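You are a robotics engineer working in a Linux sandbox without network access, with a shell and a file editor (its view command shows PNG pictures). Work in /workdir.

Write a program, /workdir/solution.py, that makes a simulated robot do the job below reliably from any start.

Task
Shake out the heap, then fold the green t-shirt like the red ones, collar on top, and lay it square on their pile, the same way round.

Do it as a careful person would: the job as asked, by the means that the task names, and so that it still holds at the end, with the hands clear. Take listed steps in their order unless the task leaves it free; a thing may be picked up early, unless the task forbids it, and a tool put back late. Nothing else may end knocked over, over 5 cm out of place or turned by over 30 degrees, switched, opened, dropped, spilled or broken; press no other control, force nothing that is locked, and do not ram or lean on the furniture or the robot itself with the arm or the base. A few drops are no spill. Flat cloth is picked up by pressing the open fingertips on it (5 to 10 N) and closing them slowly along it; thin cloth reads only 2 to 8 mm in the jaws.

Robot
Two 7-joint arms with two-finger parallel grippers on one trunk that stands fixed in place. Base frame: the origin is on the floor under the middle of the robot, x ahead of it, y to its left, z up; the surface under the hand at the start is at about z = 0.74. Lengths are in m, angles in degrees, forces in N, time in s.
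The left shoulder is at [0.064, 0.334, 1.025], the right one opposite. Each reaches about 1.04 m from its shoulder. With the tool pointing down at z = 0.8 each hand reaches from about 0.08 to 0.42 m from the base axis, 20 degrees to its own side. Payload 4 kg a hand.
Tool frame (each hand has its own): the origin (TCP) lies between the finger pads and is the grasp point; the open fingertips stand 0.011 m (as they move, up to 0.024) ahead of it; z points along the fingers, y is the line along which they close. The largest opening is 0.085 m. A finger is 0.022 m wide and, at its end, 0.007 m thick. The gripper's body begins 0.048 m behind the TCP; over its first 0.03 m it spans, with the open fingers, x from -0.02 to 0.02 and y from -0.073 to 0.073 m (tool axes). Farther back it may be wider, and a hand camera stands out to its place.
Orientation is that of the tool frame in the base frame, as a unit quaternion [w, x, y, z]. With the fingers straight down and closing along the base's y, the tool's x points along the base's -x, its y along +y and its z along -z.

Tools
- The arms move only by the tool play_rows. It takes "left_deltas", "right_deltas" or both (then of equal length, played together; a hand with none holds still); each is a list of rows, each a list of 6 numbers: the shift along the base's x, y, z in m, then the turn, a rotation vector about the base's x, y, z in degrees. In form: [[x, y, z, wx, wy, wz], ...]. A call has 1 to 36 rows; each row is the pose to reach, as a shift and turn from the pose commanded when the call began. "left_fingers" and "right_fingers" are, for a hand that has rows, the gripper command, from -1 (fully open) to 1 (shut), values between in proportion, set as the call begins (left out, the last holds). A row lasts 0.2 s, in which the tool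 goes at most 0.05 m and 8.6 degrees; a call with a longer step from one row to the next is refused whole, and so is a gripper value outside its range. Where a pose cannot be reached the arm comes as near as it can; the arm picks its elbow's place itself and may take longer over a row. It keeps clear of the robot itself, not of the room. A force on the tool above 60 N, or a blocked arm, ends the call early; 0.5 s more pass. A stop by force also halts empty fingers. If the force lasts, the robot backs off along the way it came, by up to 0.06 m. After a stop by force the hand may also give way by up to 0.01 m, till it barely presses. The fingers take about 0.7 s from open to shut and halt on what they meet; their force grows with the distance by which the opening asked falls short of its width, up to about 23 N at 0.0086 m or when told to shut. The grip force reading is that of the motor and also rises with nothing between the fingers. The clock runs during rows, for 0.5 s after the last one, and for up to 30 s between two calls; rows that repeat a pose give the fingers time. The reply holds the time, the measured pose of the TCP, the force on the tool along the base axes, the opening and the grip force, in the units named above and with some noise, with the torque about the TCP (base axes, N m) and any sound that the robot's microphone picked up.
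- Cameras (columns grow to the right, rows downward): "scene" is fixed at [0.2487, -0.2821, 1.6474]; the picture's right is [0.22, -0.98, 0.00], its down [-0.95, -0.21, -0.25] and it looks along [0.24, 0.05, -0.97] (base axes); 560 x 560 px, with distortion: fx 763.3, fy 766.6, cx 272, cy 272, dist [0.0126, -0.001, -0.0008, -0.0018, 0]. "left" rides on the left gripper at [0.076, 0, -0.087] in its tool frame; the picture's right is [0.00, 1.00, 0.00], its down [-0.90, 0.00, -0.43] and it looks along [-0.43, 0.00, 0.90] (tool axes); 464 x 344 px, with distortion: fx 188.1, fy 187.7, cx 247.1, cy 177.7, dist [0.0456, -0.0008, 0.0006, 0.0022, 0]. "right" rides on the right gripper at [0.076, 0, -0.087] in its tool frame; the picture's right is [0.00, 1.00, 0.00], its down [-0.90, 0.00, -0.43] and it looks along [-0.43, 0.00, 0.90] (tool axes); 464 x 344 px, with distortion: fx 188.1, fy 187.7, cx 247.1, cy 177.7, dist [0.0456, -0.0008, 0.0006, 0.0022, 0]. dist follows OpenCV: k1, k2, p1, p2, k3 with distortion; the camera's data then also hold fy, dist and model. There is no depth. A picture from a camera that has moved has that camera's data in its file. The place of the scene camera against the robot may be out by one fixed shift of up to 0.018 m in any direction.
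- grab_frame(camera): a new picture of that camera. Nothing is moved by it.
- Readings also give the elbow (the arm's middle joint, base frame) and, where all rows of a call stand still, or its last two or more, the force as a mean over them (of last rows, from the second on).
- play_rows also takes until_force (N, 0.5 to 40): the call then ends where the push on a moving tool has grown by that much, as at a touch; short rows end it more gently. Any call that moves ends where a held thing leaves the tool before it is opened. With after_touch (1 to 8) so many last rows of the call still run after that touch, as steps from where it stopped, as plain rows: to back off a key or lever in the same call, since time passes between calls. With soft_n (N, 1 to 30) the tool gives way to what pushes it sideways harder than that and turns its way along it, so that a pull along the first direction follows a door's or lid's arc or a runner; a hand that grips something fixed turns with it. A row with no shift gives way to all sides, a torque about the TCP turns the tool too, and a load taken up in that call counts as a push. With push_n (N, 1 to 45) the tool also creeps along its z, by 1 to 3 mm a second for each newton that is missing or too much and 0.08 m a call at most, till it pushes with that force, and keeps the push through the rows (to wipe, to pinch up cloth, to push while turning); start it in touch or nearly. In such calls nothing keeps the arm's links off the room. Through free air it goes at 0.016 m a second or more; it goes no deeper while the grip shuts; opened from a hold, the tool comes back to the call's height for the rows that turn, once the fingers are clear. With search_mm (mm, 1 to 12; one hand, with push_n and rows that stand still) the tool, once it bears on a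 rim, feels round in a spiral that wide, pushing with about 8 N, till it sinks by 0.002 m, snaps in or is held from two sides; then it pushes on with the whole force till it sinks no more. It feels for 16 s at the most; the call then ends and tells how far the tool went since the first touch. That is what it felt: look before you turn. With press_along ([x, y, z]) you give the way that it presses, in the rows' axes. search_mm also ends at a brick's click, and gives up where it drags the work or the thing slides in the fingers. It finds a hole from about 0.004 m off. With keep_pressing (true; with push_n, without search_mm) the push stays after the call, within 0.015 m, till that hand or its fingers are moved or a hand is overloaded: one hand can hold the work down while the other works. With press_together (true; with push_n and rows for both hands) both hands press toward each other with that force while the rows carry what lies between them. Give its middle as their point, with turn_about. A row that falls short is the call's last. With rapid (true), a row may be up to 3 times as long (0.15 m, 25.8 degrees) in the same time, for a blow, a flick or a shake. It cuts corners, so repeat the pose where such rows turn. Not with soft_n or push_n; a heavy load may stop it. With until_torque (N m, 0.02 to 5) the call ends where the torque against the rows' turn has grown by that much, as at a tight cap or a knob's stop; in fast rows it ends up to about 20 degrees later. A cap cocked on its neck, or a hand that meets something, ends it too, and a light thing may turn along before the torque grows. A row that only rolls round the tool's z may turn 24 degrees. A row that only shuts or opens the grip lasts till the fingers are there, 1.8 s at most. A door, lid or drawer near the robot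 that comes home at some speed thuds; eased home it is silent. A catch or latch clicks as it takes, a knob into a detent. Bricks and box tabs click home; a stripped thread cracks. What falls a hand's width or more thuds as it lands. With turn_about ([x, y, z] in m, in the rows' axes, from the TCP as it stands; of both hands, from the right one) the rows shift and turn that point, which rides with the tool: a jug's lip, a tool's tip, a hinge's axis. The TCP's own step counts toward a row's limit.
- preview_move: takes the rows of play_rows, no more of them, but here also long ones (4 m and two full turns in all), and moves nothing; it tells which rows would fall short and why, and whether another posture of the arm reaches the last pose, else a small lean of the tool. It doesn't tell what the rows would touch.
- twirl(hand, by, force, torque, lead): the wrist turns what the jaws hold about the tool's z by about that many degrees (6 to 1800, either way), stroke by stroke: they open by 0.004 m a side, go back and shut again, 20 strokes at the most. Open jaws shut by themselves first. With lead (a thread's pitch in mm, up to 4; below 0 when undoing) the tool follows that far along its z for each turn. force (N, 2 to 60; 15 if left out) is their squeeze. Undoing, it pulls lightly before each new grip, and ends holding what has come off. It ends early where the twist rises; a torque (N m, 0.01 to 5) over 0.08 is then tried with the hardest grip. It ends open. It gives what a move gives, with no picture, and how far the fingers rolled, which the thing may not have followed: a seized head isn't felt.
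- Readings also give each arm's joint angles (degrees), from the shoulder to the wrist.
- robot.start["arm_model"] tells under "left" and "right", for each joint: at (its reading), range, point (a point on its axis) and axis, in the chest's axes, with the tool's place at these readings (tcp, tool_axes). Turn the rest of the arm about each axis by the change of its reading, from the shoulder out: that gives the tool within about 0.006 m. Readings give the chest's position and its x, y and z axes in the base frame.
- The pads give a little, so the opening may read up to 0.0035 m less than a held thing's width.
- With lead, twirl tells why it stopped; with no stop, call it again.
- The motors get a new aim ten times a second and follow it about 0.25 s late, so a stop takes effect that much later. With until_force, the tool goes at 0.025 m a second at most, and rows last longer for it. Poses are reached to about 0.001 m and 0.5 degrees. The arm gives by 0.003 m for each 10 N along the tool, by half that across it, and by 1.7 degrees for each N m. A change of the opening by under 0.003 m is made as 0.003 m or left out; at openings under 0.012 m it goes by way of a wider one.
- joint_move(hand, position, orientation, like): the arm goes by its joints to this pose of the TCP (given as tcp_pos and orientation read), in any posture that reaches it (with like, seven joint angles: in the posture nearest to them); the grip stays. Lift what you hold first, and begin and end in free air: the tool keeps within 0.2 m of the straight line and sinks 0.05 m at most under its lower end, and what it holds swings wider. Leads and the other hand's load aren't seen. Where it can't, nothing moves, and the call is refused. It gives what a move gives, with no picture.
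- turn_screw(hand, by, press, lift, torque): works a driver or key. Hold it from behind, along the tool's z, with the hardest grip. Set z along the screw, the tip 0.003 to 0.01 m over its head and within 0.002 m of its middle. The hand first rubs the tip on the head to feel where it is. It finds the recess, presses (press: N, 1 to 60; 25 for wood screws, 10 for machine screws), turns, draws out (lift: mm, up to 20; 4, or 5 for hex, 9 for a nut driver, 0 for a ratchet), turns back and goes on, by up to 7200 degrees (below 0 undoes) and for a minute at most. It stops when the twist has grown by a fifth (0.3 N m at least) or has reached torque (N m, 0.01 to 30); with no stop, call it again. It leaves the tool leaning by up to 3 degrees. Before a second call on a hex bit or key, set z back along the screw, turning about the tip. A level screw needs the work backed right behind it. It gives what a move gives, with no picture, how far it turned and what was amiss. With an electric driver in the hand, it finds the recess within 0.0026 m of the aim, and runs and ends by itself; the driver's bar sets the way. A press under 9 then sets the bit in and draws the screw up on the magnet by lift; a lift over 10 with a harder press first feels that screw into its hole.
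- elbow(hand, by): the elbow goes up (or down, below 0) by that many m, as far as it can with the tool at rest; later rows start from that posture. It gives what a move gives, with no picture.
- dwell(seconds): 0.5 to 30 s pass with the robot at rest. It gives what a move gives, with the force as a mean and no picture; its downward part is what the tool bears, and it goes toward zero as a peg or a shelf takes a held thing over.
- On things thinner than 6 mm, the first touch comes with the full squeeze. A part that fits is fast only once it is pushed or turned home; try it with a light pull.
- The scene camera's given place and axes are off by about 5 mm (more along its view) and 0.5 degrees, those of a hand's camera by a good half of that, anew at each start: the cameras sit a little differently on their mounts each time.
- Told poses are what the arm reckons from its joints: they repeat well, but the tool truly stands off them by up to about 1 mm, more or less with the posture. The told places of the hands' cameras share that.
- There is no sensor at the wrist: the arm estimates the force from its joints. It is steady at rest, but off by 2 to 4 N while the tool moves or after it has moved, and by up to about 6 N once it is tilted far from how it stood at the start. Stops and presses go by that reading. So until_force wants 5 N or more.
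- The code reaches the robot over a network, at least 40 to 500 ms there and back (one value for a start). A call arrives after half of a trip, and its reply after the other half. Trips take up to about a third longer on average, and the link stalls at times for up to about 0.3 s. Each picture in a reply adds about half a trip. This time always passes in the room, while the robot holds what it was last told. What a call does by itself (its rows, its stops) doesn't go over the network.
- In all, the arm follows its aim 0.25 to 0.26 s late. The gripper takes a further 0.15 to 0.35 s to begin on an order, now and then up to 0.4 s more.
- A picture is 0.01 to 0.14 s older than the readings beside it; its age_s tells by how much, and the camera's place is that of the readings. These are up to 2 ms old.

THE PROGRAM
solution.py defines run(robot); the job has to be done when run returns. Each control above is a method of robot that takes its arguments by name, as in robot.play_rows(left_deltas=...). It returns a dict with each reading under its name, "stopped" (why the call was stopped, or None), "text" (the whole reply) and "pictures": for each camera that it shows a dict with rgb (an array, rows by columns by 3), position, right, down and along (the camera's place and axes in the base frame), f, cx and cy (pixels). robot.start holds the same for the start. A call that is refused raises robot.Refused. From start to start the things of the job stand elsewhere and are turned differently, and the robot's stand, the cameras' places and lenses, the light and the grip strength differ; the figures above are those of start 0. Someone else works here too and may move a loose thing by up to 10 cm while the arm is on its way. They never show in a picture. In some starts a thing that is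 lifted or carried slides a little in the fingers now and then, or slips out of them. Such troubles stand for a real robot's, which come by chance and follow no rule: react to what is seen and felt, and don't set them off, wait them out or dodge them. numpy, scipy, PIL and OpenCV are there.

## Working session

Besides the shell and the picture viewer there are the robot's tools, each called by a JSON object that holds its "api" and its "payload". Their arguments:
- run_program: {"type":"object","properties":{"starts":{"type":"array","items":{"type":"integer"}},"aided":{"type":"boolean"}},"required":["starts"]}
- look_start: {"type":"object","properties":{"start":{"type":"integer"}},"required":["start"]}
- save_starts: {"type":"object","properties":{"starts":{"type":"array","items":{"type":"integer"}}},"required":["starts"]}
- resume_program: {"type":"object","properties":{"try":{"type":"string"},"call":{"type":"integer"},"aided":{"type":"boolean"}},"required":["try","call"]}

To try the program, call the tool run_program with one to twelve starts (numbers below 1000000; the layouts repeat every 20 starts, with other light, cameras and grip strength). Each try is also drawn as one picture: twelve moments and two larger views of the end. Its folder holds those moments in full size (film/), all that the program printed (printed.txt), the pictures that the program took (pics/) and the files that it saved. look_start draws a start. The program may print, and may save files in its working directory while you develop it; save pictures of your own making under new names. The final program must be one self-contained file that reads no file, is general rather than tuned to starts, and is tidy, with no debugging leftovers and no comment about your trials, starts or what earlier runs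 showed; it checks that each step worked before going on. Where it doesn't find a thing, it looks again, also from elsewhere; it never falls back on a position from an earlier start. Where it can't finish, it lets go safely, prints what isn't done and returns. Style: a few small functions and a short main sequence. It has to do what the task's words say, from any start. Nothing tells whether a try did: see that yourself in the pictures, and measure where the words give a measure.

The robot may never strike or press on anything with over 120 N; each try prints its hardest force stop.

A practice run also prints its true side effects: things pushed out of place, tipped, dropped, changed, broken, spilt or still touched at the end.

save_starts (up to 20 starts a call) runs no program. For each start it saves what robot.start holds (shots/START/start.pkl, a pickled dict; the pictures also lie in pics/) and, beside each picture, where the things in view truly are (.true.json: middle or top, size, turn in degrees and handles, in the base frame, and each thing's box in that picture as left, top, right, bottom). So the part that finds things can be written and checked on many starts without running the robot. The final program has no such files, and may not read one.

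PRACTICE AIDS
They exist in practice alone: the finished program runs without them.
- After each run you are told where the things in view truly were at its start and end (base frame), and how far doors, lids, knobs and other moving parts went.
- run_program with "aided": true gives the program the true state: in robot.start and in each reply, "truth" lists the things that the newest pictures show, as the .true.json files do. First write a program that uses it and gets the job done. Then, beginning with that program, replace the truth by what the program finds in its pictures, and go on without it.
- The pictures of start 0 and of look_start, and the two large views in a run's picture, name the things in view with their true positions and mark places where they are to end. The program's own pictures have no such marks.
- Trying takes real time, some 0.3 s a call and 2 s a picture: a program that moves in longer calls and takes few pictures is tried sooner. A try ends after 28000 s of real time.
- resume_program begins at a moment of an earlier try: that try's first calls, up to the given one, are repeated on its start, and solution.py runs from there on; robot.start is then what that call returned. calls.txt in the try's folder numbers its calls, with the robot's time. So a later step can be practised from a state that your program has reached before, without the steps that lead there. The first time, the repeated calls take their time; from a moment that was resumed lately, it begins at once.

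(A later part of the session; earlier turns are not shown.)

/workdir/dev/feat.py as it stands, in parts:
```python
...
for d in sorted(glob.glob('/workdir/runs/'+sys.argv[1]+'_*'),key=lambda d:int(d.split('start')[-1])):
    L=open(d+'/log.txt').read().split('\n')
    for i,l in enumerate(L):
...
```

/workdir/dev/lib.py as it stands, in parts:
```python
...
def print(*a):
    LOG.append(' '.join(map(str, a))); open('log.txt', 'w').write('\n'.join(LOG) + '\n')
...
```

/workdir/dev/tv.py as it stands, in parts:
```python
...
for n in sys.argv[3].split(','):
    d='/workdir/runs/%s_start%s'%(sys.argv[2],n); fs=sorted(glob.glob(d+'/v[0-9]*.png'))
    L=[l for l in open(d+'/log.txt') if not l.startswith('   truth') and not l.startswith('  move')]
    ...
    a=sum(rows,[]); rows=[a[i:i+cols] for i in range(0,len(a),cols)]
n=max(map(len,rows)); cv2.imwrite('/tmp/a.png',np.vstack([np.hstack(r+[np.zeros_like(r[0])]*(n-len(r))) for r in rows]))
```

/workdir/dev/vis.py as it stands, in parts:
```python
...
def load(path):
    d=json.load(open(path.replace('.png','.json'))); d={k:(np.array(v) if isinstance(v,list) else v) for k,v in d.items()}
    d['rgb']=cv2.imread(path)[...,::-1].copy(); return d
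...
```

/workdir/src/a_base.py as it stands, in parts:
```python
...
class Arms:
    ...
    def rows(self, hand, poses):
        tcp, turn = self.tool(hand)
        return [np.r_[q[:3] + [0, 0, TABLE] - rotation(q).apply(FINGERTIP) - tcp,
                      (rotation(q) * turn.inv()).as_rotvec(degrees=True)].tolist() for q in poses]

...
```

```bash
cd /workdir; for n in 0 1 2 3 4 5 6 7 8 9 10 11; do echo == $n; grep "^fit\|^strip\|^edge\|^result\|MISHAP\|  move" runs/016_start$n/log.txt | cut -c1-150; done
cat > dev/fv.py <<'E'
import cv2,glob,numpy as np,sys
# fv.py run starts scale : last flat, the views before each 'edge' line, and the end
run=sys.argv[1]; sc=float(sys.argv[3]); rows=[]
for n in sys.argv[2].split(','):
    d='runs/%s_start%s'%(run,n); L=[l for l in open(d+'/log.txt') if not l.startswith('  ')]
    P=list(zip(L,L[1:])); fs=[a.split()[1] for a,b in P if a.startswith('view') and b.startswith('fit')][-1:]+[a.split()[1] for a,b in P if a.startswith('view') and b.startswith('edge')]
    ims=[cv2.imread(d+'/'+f)[160:425,300:520] for f in fs]
    for f in sorted(glob.glob(d+'/v*_end.png')):
        im=cv2.imread(f); r,g=im[...,2].astype(int),im[...,1].astype(int); ys,xs=np.nonzero((g>1.15*r+5)); cy,cx=(int(np.median(ys)),int(np.median(xs))) if len(ys) else (300,200)
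        ims.append(im[cy-132:cy+133,cx-110:cx+110]); fs.append('end')
    ims=[cv2.resize(m,None,fx=sc,fy=sc,interpolation=cv2.INTER_AREA if sc<1 else cv2.INTER_CUBIC) for m in ims]
    for m,f in zip(ims,fs): cv2.putText(m,n+' '+f[:3],(3,14),0,0.5,(255,0,0),1)
    rows.append(ims)
import os
cols=int(os.environ.get('COLS',0))
if cols: a=sum(rows,[]); rows=[a[i:i+cols] for i in range(0,len(a),cols)]
k=max(map(len,rows)); cv2.imwrite('/tmp/a.png',np.vstack([np.hstack(r+[np.zeros_like(r[0])]*(k-len(r))) for r in rows]))
E
python dev/fv.py 016 1,5,9,2,6 1.05; cp /tmp/a.png /tmp/b.png; COLS=8 python dev/fv.py 016 0,4,8,3,7,11 0.85
```

```text
== 0
fit m0.16 o0.02 a0.026 top 0.01 hem 0.00 up 0 spreads 0 [ 0.312 -0.424] 55
strip 0.41186219577711447 0.9122558287626017
fit m0.52 o0.01 a0.094 top 0.00 hem 0.94 up 0 spreads 0 [ 0.762 -0.481] 173
fit m0.68 o0.02 a0.131 top 0.88 hem 0.85 up 1 spreads 1 [ 0.746 -0.378] 189
  move ['left', 'right'] speed 1.0 miss 0.013 None [[72.7, 57.3, 14.2, 50.1, -20.8, 54.8, 23.0], [-13.5, 53.5, -29.2, 59.0, 24.4, 73.1, -3.5]] 
edge [ 96  94  93  96  97  97 124 125] [139 175 185 148 148 148 147 146]
edge [ 94  89  87  90  90  90 116 125] [100 100 104 110 113 114 116 118]
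strip [ 0.713 -0.372] 8.86060211971784 0.2047583618892857 -0.031896627580447624
result [ -1. -32.  20.  65.]
== 1
fit m0.16 o0.02 a0.026 top 0.01 hem 0.00 up 0 spreads 0 [ 0.319 -0.422] 54
strip 0.42334437490171717 0.881277732401205
  move ['left', 'right'] speed 1.0 miss 0.013 None [[56.2, 31.7, 0.6, 49.9, -0.6, 62.9, 23.0], [-28.2, 26.2, 33.5, 48.3, -16.1, 100.9, -21.8]] 
fit m0.52 o0.01 a0.096 top 0.00 hem 0.92 up 0 spreads 0 [ 0.762 -0.493] 175
fit m0.70 o0.00 a0.128 top 0.80 hem 0.88 up 1 spreads 1 [ 0.756 -0.377] 188
edge [ 96 147 159 153  92  79  88 109] [147 185 180 154 153 153 152 152]
edge [ 92  97  84  87  92  94  94 100] [102 174 175 168 153 153 154 153]
edge [92 97 86 87 88 87 87 92] [ 66 134 170 157 145  95  85  90]
MISHAP end the cloth is not in the fingers
== 2
fit m0.16 o0.02 a0.026 top 0.21 hem 0.00 up 0 spreads 0 [ 0.656 -0.46 ] 80
strip 0.46877130015553387 0.9184546185296177
fit m0.57 o0.01 a0.099 top 0.94 hem 0.00 up 0 spreads 0 [ 0.401 -0.617] 35
fit m0.54 o0.02 a0.105 top 0.00 hem 0.84 up 1 spreads 0 [ 0.748 -0.516] 175
fit m0.69 o0.01 a0.130 top 0.92 hem 0.82 up 1 spreads 1 [ 0.736 -0.355] 192
edge [ 92  96  95  95  94  93  94 106] [128 172 181 159 153 153 153 151]
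edge [113 108  97  85  78  76  83 100] [116 171 177 184 149 148 147 145]
edge [ 95  95  93  87  84  84  87 103] [ 88 101  96  92  94  94 103 134]
edge [ 89  91  91  87  85  84  88 100] [ 69 112 101  88  84  86  93  90]
strip [ 0.69  -0.355] 12.130422026112853 0.20350176759169192 -0.04515328752762991
result [  3. -28.  11.  21.]
== 3
fit m0.16 o0.03 a0.025 top 0.00 hem 0.00 up 0 spreads 0 [ 0.317 -0.324] 54
strip 0.3702782111137565 0.9128800410431273
fit m0.50 o0.02 a0.089 top 0.00 hem 0.96 up 0 spreads 0 [ 0.764 -0.508] 172
fit m0.69 o0.02 a0.132 top 0.95 hem 0.91 up 1 spreads 1 [ 0.749 -0.368] 190
edge [ 81  94  97 101 103 104 103 102] [138 175 176 154 154 154 153 151]
edge [ 72  94  95  97 102 103 100  98] [91 91 95 81 80 74 71 70]
strip [ 0.725 -0.374] 9.67902223123113 0.20043774155226168 -0.0245831097016848
result [ -1. -31.  15.  20.]
== 4
fit m0.16 o0.02 a0.027 top 0.01 hem 0.00 up 0 spreads 0 [ 0.783 -0.408] 235
strip 0.4224184833758682 0.8540311611053755
fit m0.54 o0.01 a0.097 top 0.00 hem 0.97 up 1 spreads 0 [ 0.74  -0.464] 183
fit m0.70 o0.01 a0.129 top 0.93 hem 0.89 up 1 spreads 1 [ 0.751 -0.369] 190
edge [101 104 108 106 105 104 104 109] [150 170 170 148 149 149 150 153]
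edge [ 96 100 100  99  99  98  96  97] [ 95  99 104 107 110 114 119 128]
strip [ 0.718 -0.37 ] 10.065286574975687 0.21116961908943122 -0.03240295117080604
result [  1. -29.   7.  59.]
== 5
fit m0.16 o0.01 a0.028 top 0.00 hem 0.00 up 0 spreads 0 [ 0.234 -0.389] 367
strip 0.45085402337583197 0.8640644331092029
fit m0.58 o0.01 a0.102 top 0.00 hem 0.94 up 0 spreads 0 [ 0.756 -0.503] 177
fit m0.75 o0.01 a0.132 top 0.92 hem 0.96 up 1 spreads 1 [ 0.746 -0.37 ] 190
edge [106 154 155 147  91  75  77  81] [156 188 195 159 160 161 160 159]
edge [90 93 89 88 85 79 78 84] [131 180 191 159 161 164 164 165]
edge [92 94 89 87 83 77 74 81] [ 76 146 177 168 160  98  83  85]
edge [78 90 87 83 77 72 69 82] [69 82 68 67 72 73 73 89]
strip [ 0.698 -0.382] 9.616737474667218 0.17128628623319364 -0.04929354624760323
result [  1. -32.  10.  35.]
== 6
fit m0.17 o0.01 a0.028 top 0.00 hem 0.00 up 0 spreads 0 [ 0.285 -0.376] 365
strip 0.44062418232089245 0.8417413222727458
fit m0.48 o0.01 a0.093 top 0.95 hem 0.00 up 0 spreads 0 [ 0.404 -0.604] 32
fit m0.54 o0.01 a0.103 top 0.00 hem 0.78 up 0 spreads 0 [ 0.767 -0.473] 181
fit m0.65 o0.01 a0.127 top 0.92 hem 0.74 up 1 spreads 1 [ 0.735 -0.338] 195
edge [93 94 92 92 90 87 86 88] [107 159 161 156 149 150 149 148]
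edge [107 102  93  84  82  82  81  84] [ 94 157 158 156 148 148 147 146]
edge [90 91 87 84 84 85 83 85] [ 79 109 104 102 104 104 115 136]
edge [83 87 86 83 83 82 81 80] [ 38 114 108  92  77  80 108 129]
strip [ 0.693 -0.333] 14.997506829593618 0.2036768400011411 -0.03969071172315722
result [  3. -35.   6.  21.]
== 7
fit m0.16 o0.02 a0.027 top 0.01 hem 0.00 up 0 spreads 0 [ 0.32  -0.431] 56
strip 0.3806064971897541 0.922119579118489
fit m0.57 o0.01 a0.098 top 0.00 hem 0.91 up 0 spreads 0 [ 0.762 -0.506] 173
fit m0.64 o0.01 a0.128 top 0.78 hem 0.72 up 1 spreads 1 [ 0.736 -0.36 ] 192
MISHAP end the cloth is not in the fingers
== 8
fit m0.16 o0.03 a0.027 top 0.01 hem 0.00 up 0 spreads 0 [ 0.323 -0.324] 54
strip 0.32955583637190816 1.0244838374256413
strip 0.3323766222429161 0.9669422470889509
MISHAP the shirt's loose end is out of reach
fit m0.26 o0.02 a0.059 top 0.54 hem 0.00 up 0 spreads 0 [ 0.589 -0.65 ] 163
strip 0.4251028949644253 0.9109932250790655
fit m0.50 o0.01 a0.091 top 0.94 hem 0.00 up 1 spreads 0 [ 0.406 -0.621] 35
fit m0.52 o0.03 a0.105 top 0.00 hem 0.84 up 0 spreads 0 [ 0.751 -0.506] 174
fit m0.70 o0.02 a0.131 top 0.90 hem 0.69 up 0 spreads 1 [ 0.736 -0.327] 196
  move ['left', 'right'] speed 1.0 miss 0.016 None [[67.7, 55.3, -3.7, 48.1, 2.0, 61.1, 3.3], [-9.2, 50.4, -33.4, 62.1, 26.3, 74.9, -4.9]] 
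edge [102 105 108 108 108 109 121 144] [116 186 172 149 148 148 150 149]
edge [ 97 101 103 103 103 104 119 143] [ 91  97  99 101 102 103 124 137]
strip [ 0.699 -0.339] 16.412459087635256 0.20542709017261346 -0.038563950844832266
result [  1. -25.   7.  37.]
== 9
fit m0.16 o0.02 a0.026 top 0.00 hem 0.00 up 0 spreads 0 [ 0.681 -0.35 ] 235
strip 0.4440910097841357 0.8171098421296044
fit m0.55 o0.01 a0.103 top 0.00 hem 0.95 up 0 spreads 0 [ 0.754 -0.499] 173
fit m0.74 o0.01 a0.135 top 0.96 hem 0.96 up 1 spreads 1 [ 0.751 -0.375] 189
edge [106 163 168 171  99  83  82  83] [157 224 204 154 153 152 150 150]
edge [86 85 73 72 74 74 75 74] [117 221 208 185 150 149 147 145]
edge [87 85 77 71 72 74 71 69] [ 81 137 158 199 148  73  77  89]
edge [86 89 85 83 81 79 75 76] [81 94 87 81 78 80 78 87]
strip [ 0.707 -0.378] 8.568026313042878 0.18443832725192083 -0.043954599256230624
result [  0. -12.   5.  20.]
== 10
fit m0.16 o0.02 a0.027 top 0.00 hem 0.00 up 0 spreads 0 [ 0.683 -0.347] 237
strip 0.32187178836533087 0.9427977839652504
strip 0.3247694179471608 0.8657270141294512
fit m0.20 o0.00 a0.056 top 0.01 hem 0.00 up 0 spreads 0 [ 0.504 -0.227] 305
fit m0.39 o0.01 a0.085 top 0.35 hem 0.00 up 1 spreads 0 [ 0.404 -0.628] 37
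fit m0.47 o0.02 a0.094 top 0.00 hem 0.89 up 0 spreads 0 [ 0.758 -0.481] 183
== 11
fit m0.16 o0.02 a0.026 top 0.01 hem 0.00 up 0 spreads 0 [ 0.318 -0.427] 55
strip 0.42574604881101613 0.8676416057257055
fit m0.47 o0.02 a0.087 top 0.87 hem 0.00 up 0 spreads 0 [ 0.428 -0.611] 35
fit m0.50 o0.01 a0.103 top 0.00 hem 0.93 up 0 spreads 0 [ 0.761 -0.485] 182
fit m0.74 o0.02 a0.135 top 0.97 hem 0.94 up 1 spreads 1 [ 0.755 -0.368] 189
  move ['left', 'right'] speed 1.0 miss 0.022 stopped in row 5 (right hand): the held thing left the tool; the commanded pose is now the measured one 
MISHAP end stopped in row 5 (right hand): the held thing left the tool; the commanded pose is now the measured one
```

View /tmp/b.png

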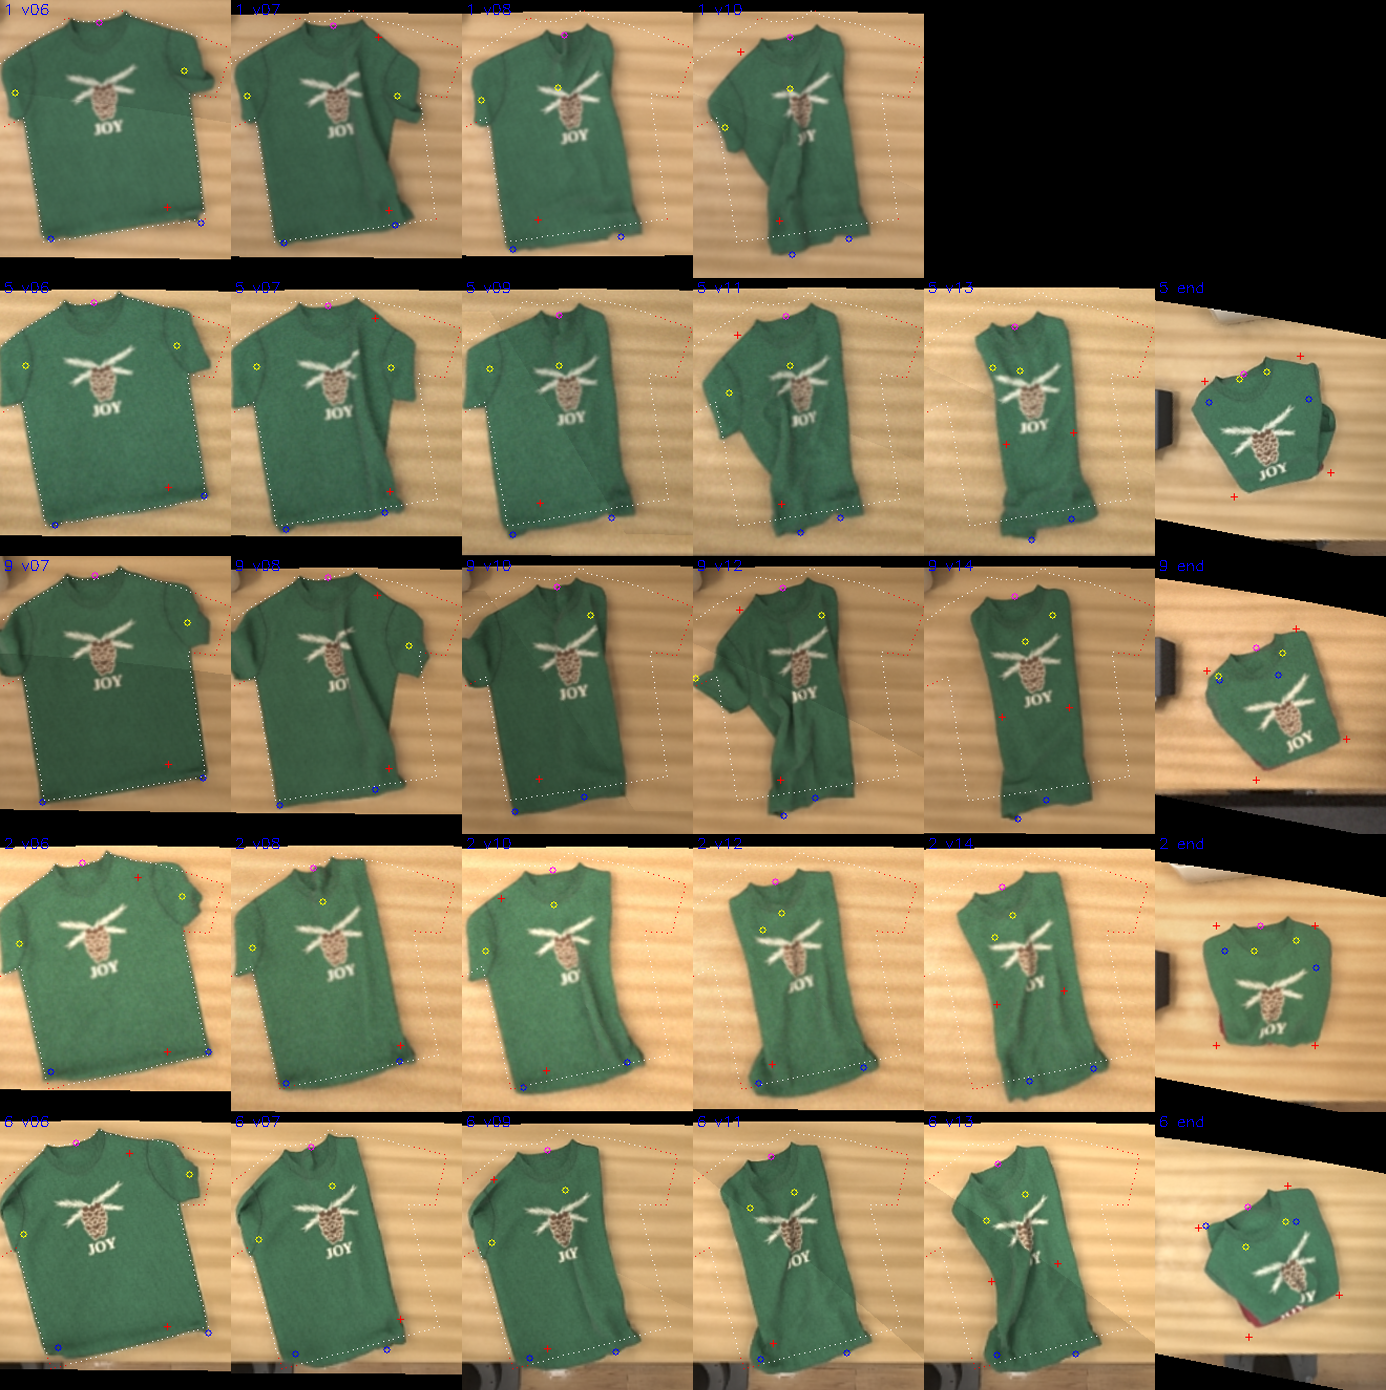

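View /tmp/a.png

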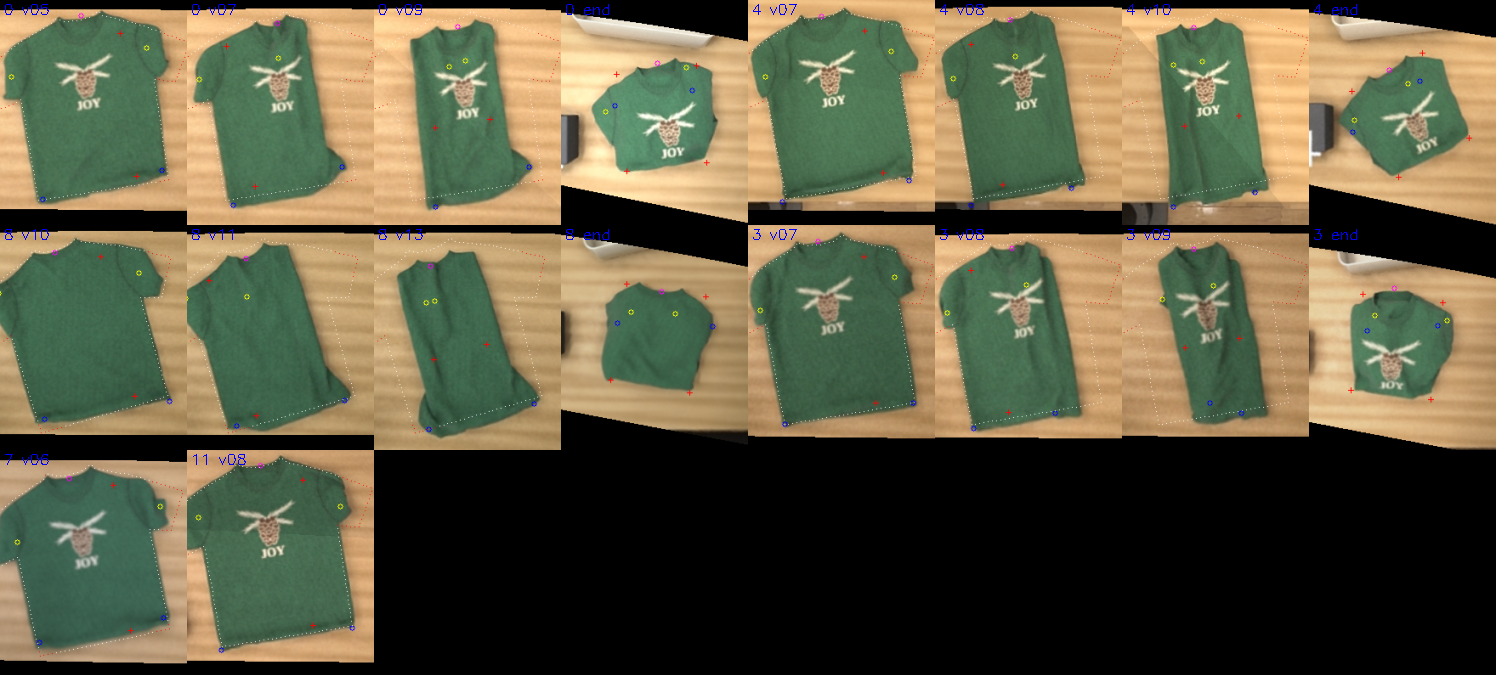

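```bash
cd /workdir; python - <<'E'
import json,glob
f=glob.glob('shots/0/pics/*scene*.true.json')[0]; print(json.dumps(json.load(open(f)))[:1500])
E
which gcc g++ cc clang; nproc; python -c "import numba" ; for r in 015_start4 015_start10 016_start9 016_start3 016_start2; do grep truth runs/$r/log.txt | tail -2 | cut -c1-330; done
python - <<'E'
import cv2,glob,numpy as np
rows=[]
for n in (9,3,2,8):
    fs=sorted(glob.glob('/workdir/runs/016_start%d/pics/*.png'%n))[-6:]; fs=[fs[i] for i in (0,1,2,3)]
    rows.append(np.hstack([cv2.resize(cv2.imread(f),(350,260),interpolation=cv2.INTER_AREA) for f in fs]))
cv2.imwrite('/tmp/a.png',np.vstack(rows))
E
```

```text
{"time_s": 0.0, "things": [{"name": "green t-shirt", "centre": [0.492, -0.402, 0.77], "corners": [[0.396, -0.385, 0.743], [0.505, -0.491, 0.749], [0.6, -0.404, 0.751], [0.451, -0.289, 0.748]], "top_z": 0.838, "own_corners": [[0.562, -0.394, 0.742], [0.507, -0.401, 0.741], [0.455, -0.301, 0.741], [0.551, -0.478, 0.741]], "lies_open": 0.2, "neck": [0.405, -0.376, 0.744], "box": [319, 212, 498, 377]}, {"name": "folded red t-shirt", "centre": [0.497, -0.013, 0.771], "size": [0.189, 0.229, 0.021], "yaw": -83.0, "tilt": 0, "foot_top_z": [0.761, 0.782], "box": [21, 137, 192, 314]}, {"name": "folded red t-shirt", "centre": [0.509, -0.004, 0.75], "size": [0.189, 0.229, 0.021], "yaw": -86.0, "tilt": 0, "foot_top_z": [0.738, 0.762], "box": [20, 164, 192, 290]}]}
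2
   truth [[0.468, -0.364, 0.856], [0.514, -0.496, 0.861], [0.499, -0.425, 0.868], [0.459, -0.401, 0.863]] [0.524, -0.409, 0.811] 0.14 1.049 [[0.417, -0.346, 0.869], [0.474, -0.509, 0.891], [0.571, -0.5, 0.838], [0.559, -0.324, 0.846]]
   truth [[0.603, 0.069, 0.783], [0.672, -0.14, 0.779], [0.648, -0.024, 0.788], [0.628, -0.005, 0.783]] [0.691, 0.006, 0.774] 0.33 0.819 [[0.454, -0.018, 0.791], [0.541, -0.176, 0.788], [0.729, -0.09, 0.792], [0.61, 0.105, 0.785]]
   truth [[0.519, -0.495, 0.845], [0.473, -0.32, 0.853], [0.49, -0.369, 0.865], [0.499, -0.442, 0.858]] [0.545, -0.414, 0.825] 0.13 1.05 [[0.431, -0.329, 0.871], [0.484, -0.507, 0.857], [0.58, -0.519, 0.854], [0.522, -0.303, 0.834]]
   truth [[0.533, -0.223, 0.769], [0.554, -0.009, 0.779], [0.529, -0.081, 0.792], [0.521, -0.153, 0.792]] [0.577, -0.141, 0.783] 0.34 0.813 [[0.346, -0.185, 0.796], [0.535, -0.249, 0.767], [0.584, -0.015, 0.794], [0.382, 0.002, 0.791]]
   truth [[0.429, -0.34, 0.828], [0.479, -0.446, 0.861], [0.481, -0.473, 0.844], [0.465, -0.368, 0.834]] [0.491, -0.427, 0.811] 0.13 1.049 [[0.424, -0.344, 0.844], [0.445, -0.505, 0.874], [0.554, -0.496, 0.835], [0.506, -0.31, 0.846]]
   truth [[0.429, 0.099, 0.782], [0.438, -0.014, 0.793], [0.481, -0.022, 0.783], [0.436, 0.1, 0.783]] [0.49, 0.028, 0.771] 0.32 0.821 [[0.265, 0.017, 0.786], [0.315, -0.132, 0.797], [0.525, -0.067, 0.786], [0.433, 0.118, 0.794]]
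   truth [[0.462, -0.381, 0.884], [0.469, -0.501, 0.849], [0.492, -0.487, 0.856], [0.488, -0.36, 0.861]] [0.537, -0.406, 0.804] 0.15 1.049 [[0.421, -0.353, 0.877], [0.459, -0.501, 0.854], [0.584, -0.486, 0.88], [0.531, -0.313, 0.835]]
   truth [[0.503, 0.144, 0.791], [0.515, -0.022, 0.783], [0.526, -0.044, 0.759], [0.538, 0.126, 0.789]] [0.602, 0.081, 0.774] 0.35 0.828 [[0.363, -0.006, 0.799], [0.539, -0.062, 0.756], [0.565, 0.178, 0.784], [0.368, 0.174, 0.793]]
   truth [[0.456, -0.361, 0.855], [0.479, -0.514, 0.866], [0.469, -0.45, 0.85], [0.43, -0.4, 0.878]] [0.467, -0.392, 0.822] 0.13 1.051 [[0.428, -0.338, 0.873], [0.457, -0.526, 0.877], [0.529, -0.508, 0.832], [0.517, -0.314, 0.861]]
   truth [[0.561, 0.129, 0.793], [0.528, -0.046, 0.761], [0.581, -0.009, 0.783], [0.561, 0.073, 0.787]] [0.608, 0.061, 0.776] 0.33 0.819 [[0.391, 0.128, 0.793], [0.39, -0.044, 0.791], [0.592, -0.07, 0.758], [0.572, 0.169, 0.797]]which: no gcc in (/usr/local/sbin:/usr/local/bin:/usr/sbin:/usr/bin:/sbin:/bin)
which: no g++ in (/usr/local/sbin:/usr/local/bin:/usr/sbin:/usr/bin:/sbin:/bin)
which: no cc in (/usr/local/sbin:/usr/local/bin:/usr/sbin:/usr/bin:/sbin:/bin)
which: no clang in (/usr/local/sbin:/usr/local/bin:/usr/sbin:/usr/bin:/sbin:/bin)
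Traceback (most recent call last):
  File "<string>", line 1, in <module>
    import numba
ModuleNotFoundError: No module named 'numba'
```

View /tmp/a.png

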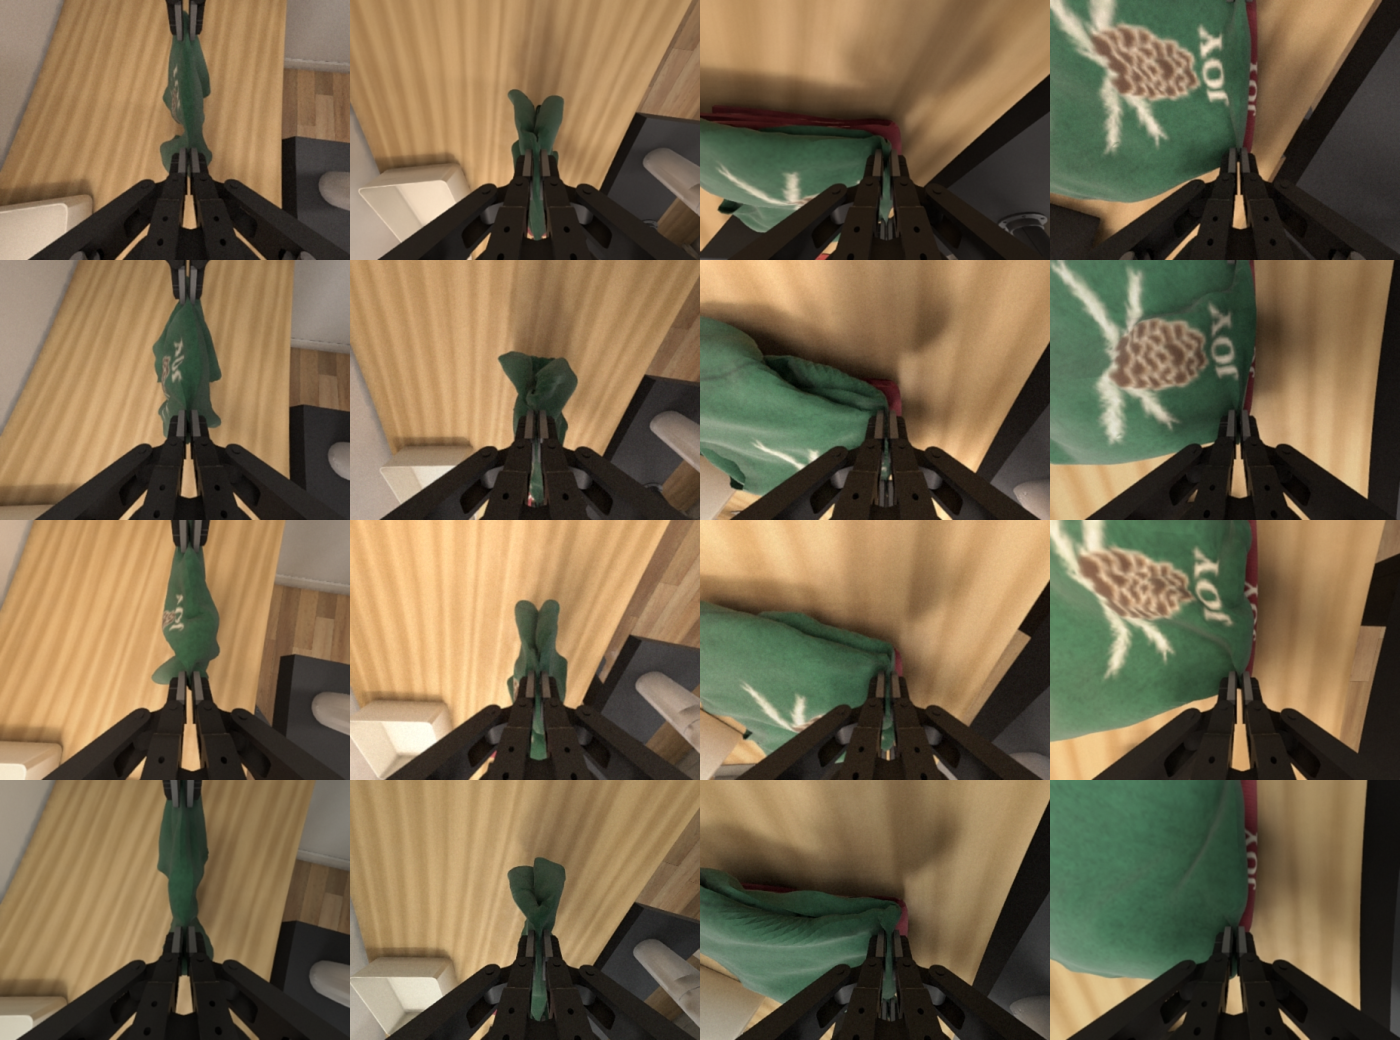

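```bash
cd /workdir; python - <<'E'
import json,glob,numpy as np
for n in range(20):
    T={}
    for f in glob.glob('shots/%d/pics/*.true.json'%n):
        for t in json.load(open(f))['things']:
            k=t['name']+('_top' if t['name'].startswith('folded') and t['centre'][2]>.76 else ''); T[k]=t
    p=T.get('folded red t-shirt_top')
    if not p: print(n,'none',list(T)); continue
    c=np.array(p['centre'][:2]); h=np.radians(p['yaw']+90); A=np.array([[np.cos(h),np.sin(h)],[-np.sin(h),np.cos(h)]])
    out='%2d pile %s %3.0f'%(n,c,p['yaw']+90)
    for k in T:
        if k.startswith(('folded','green')): continue
        t=T[k]; y=np.radians(t['yaw']); B=np.array([[np.cos(y),np.sin(y)],[-np.sin(y),np.cos(y)]])
        g=np.stack(np.meshgrid(np.linspace(-.5,.5,21),np.linspace(-.5,.5,21)),-1).reshape(-1,2)*t['size'][:2]@B+t['centre'][:2]; q=(g-c)@A.T
        if 'basket' in k: w=abs(q[:,1])<.2; out+=' | basket s>%.3f'%(q[w,0].min() if w.any() else 9)
        else: w=abs(q[:,0])<.13; out+=' | %s a>%.3f s %.2f..%.2f top %.3f'%(k[:7],q[w,1].min() if w.any() else 9,q[:,0].min(),q[:,0].max(),t['foot_top_z'][1])
    print(out)
E
grep -h "truth" runs/016_start9/log.txt | awk -F'] ' '{print $(NF-4)}' | tr '\n' ';'
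```

```text
 0 pile [ 0.497 -0.013]   7
 1 pile [0.429 0.011]  20 | address a>0.199 s 0.02..0.11 top 0.816 | label f a>0.154 s 0.03..0.18 top 0.815
 2 pile [0.489 0.053]   0 | address a>0.227 s -0.07..0.01 top 0.816 | label f a>0.197 s -0.05..0.07 top 0.815 | basket s>0.211
 3 pile [0.46  0.074]  -7
 4 pile [ 0.58  -0.047]  28 | address a>0.215 s 0.01..0.11 top 0.816 | label f a>0.160 s 0.01..0.18 top 0.815
 5 pile [0.485 0.101]  15 | address a>0.218 s -0.01..0.09 top 0.816
 6 pile [0.493 0.029]  25
 7 pile [0.408 0.059]  -6 | address a>0.166 s -0.06..0.02 top 0.816 | label f a>0.139 s -0.04..0.09 top 0.815
 8 pile [0.435 0.06 ] -10 | address a>0.254 s -0.12..-0.03 top 0.816
 9 pile [ 0.377 -0.014]  25 | basket s>0.250 | label f a>0.178 s 0.10..0.26 top 0.815
10 pile [ 0.465 -0.105]  -9 | address a>0.319 s -0.16..-0.07 top 0.816 | label f a>0.290 s -0.14..-0.00 top 0.815
11 pile [ 0.419 -0.084]  21 | address a>0.287 s 0.06..0.16 top 0.816 | label f a>0.256 s 0.08..0.23 top 0.815 | basket s>0.255
12 pile [0.522 0.028]   1 | address a>0.252 s -0.10..-0.02 top 0.816 | label f a>0.221 s -0.08..0.04 top 0.815
13 pile [0.406 0.107]  11 | address a>0.162 s -0.00..0.09 top 0.816 | label f a>0.121 s 0.01..0.15 top 0.815
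14 pile [ 0.447 -0.019]  -9 | address a>0.234 s -0.13..-0.04 top 0.816 | label f a>0.208 s -0.11..0.03 top 0.815
15 pile [ 0.388 -0.062]  -8 | address a>0.286 s -0.07..0.02 top 0.816 | label f a>0.260 s -0.05..0.08 top 0.815
16 pile [ 0.513 -0.075]  19 | address a>0.246 s -0.01..0.09 top 0.816 | label f a>0.197 s 0.01..0.16 top 0.815
17 pile [ 0.419 -0.031]  -7 | basket s>0.196
18 pile [ 0.43  -0.078]  30 | address a>0.282 s 0.10..0.20 top 0.816 | label f a>0.248 s 0.11..0.27 top 0.815
19 pile [ 0.438 -0.008]   5 | address a>0.236 s -0.05..0.04 top 0.816awk: cmd. line:1: (FILENAME=- FNR=1) fatal: attempt to access field -1
```

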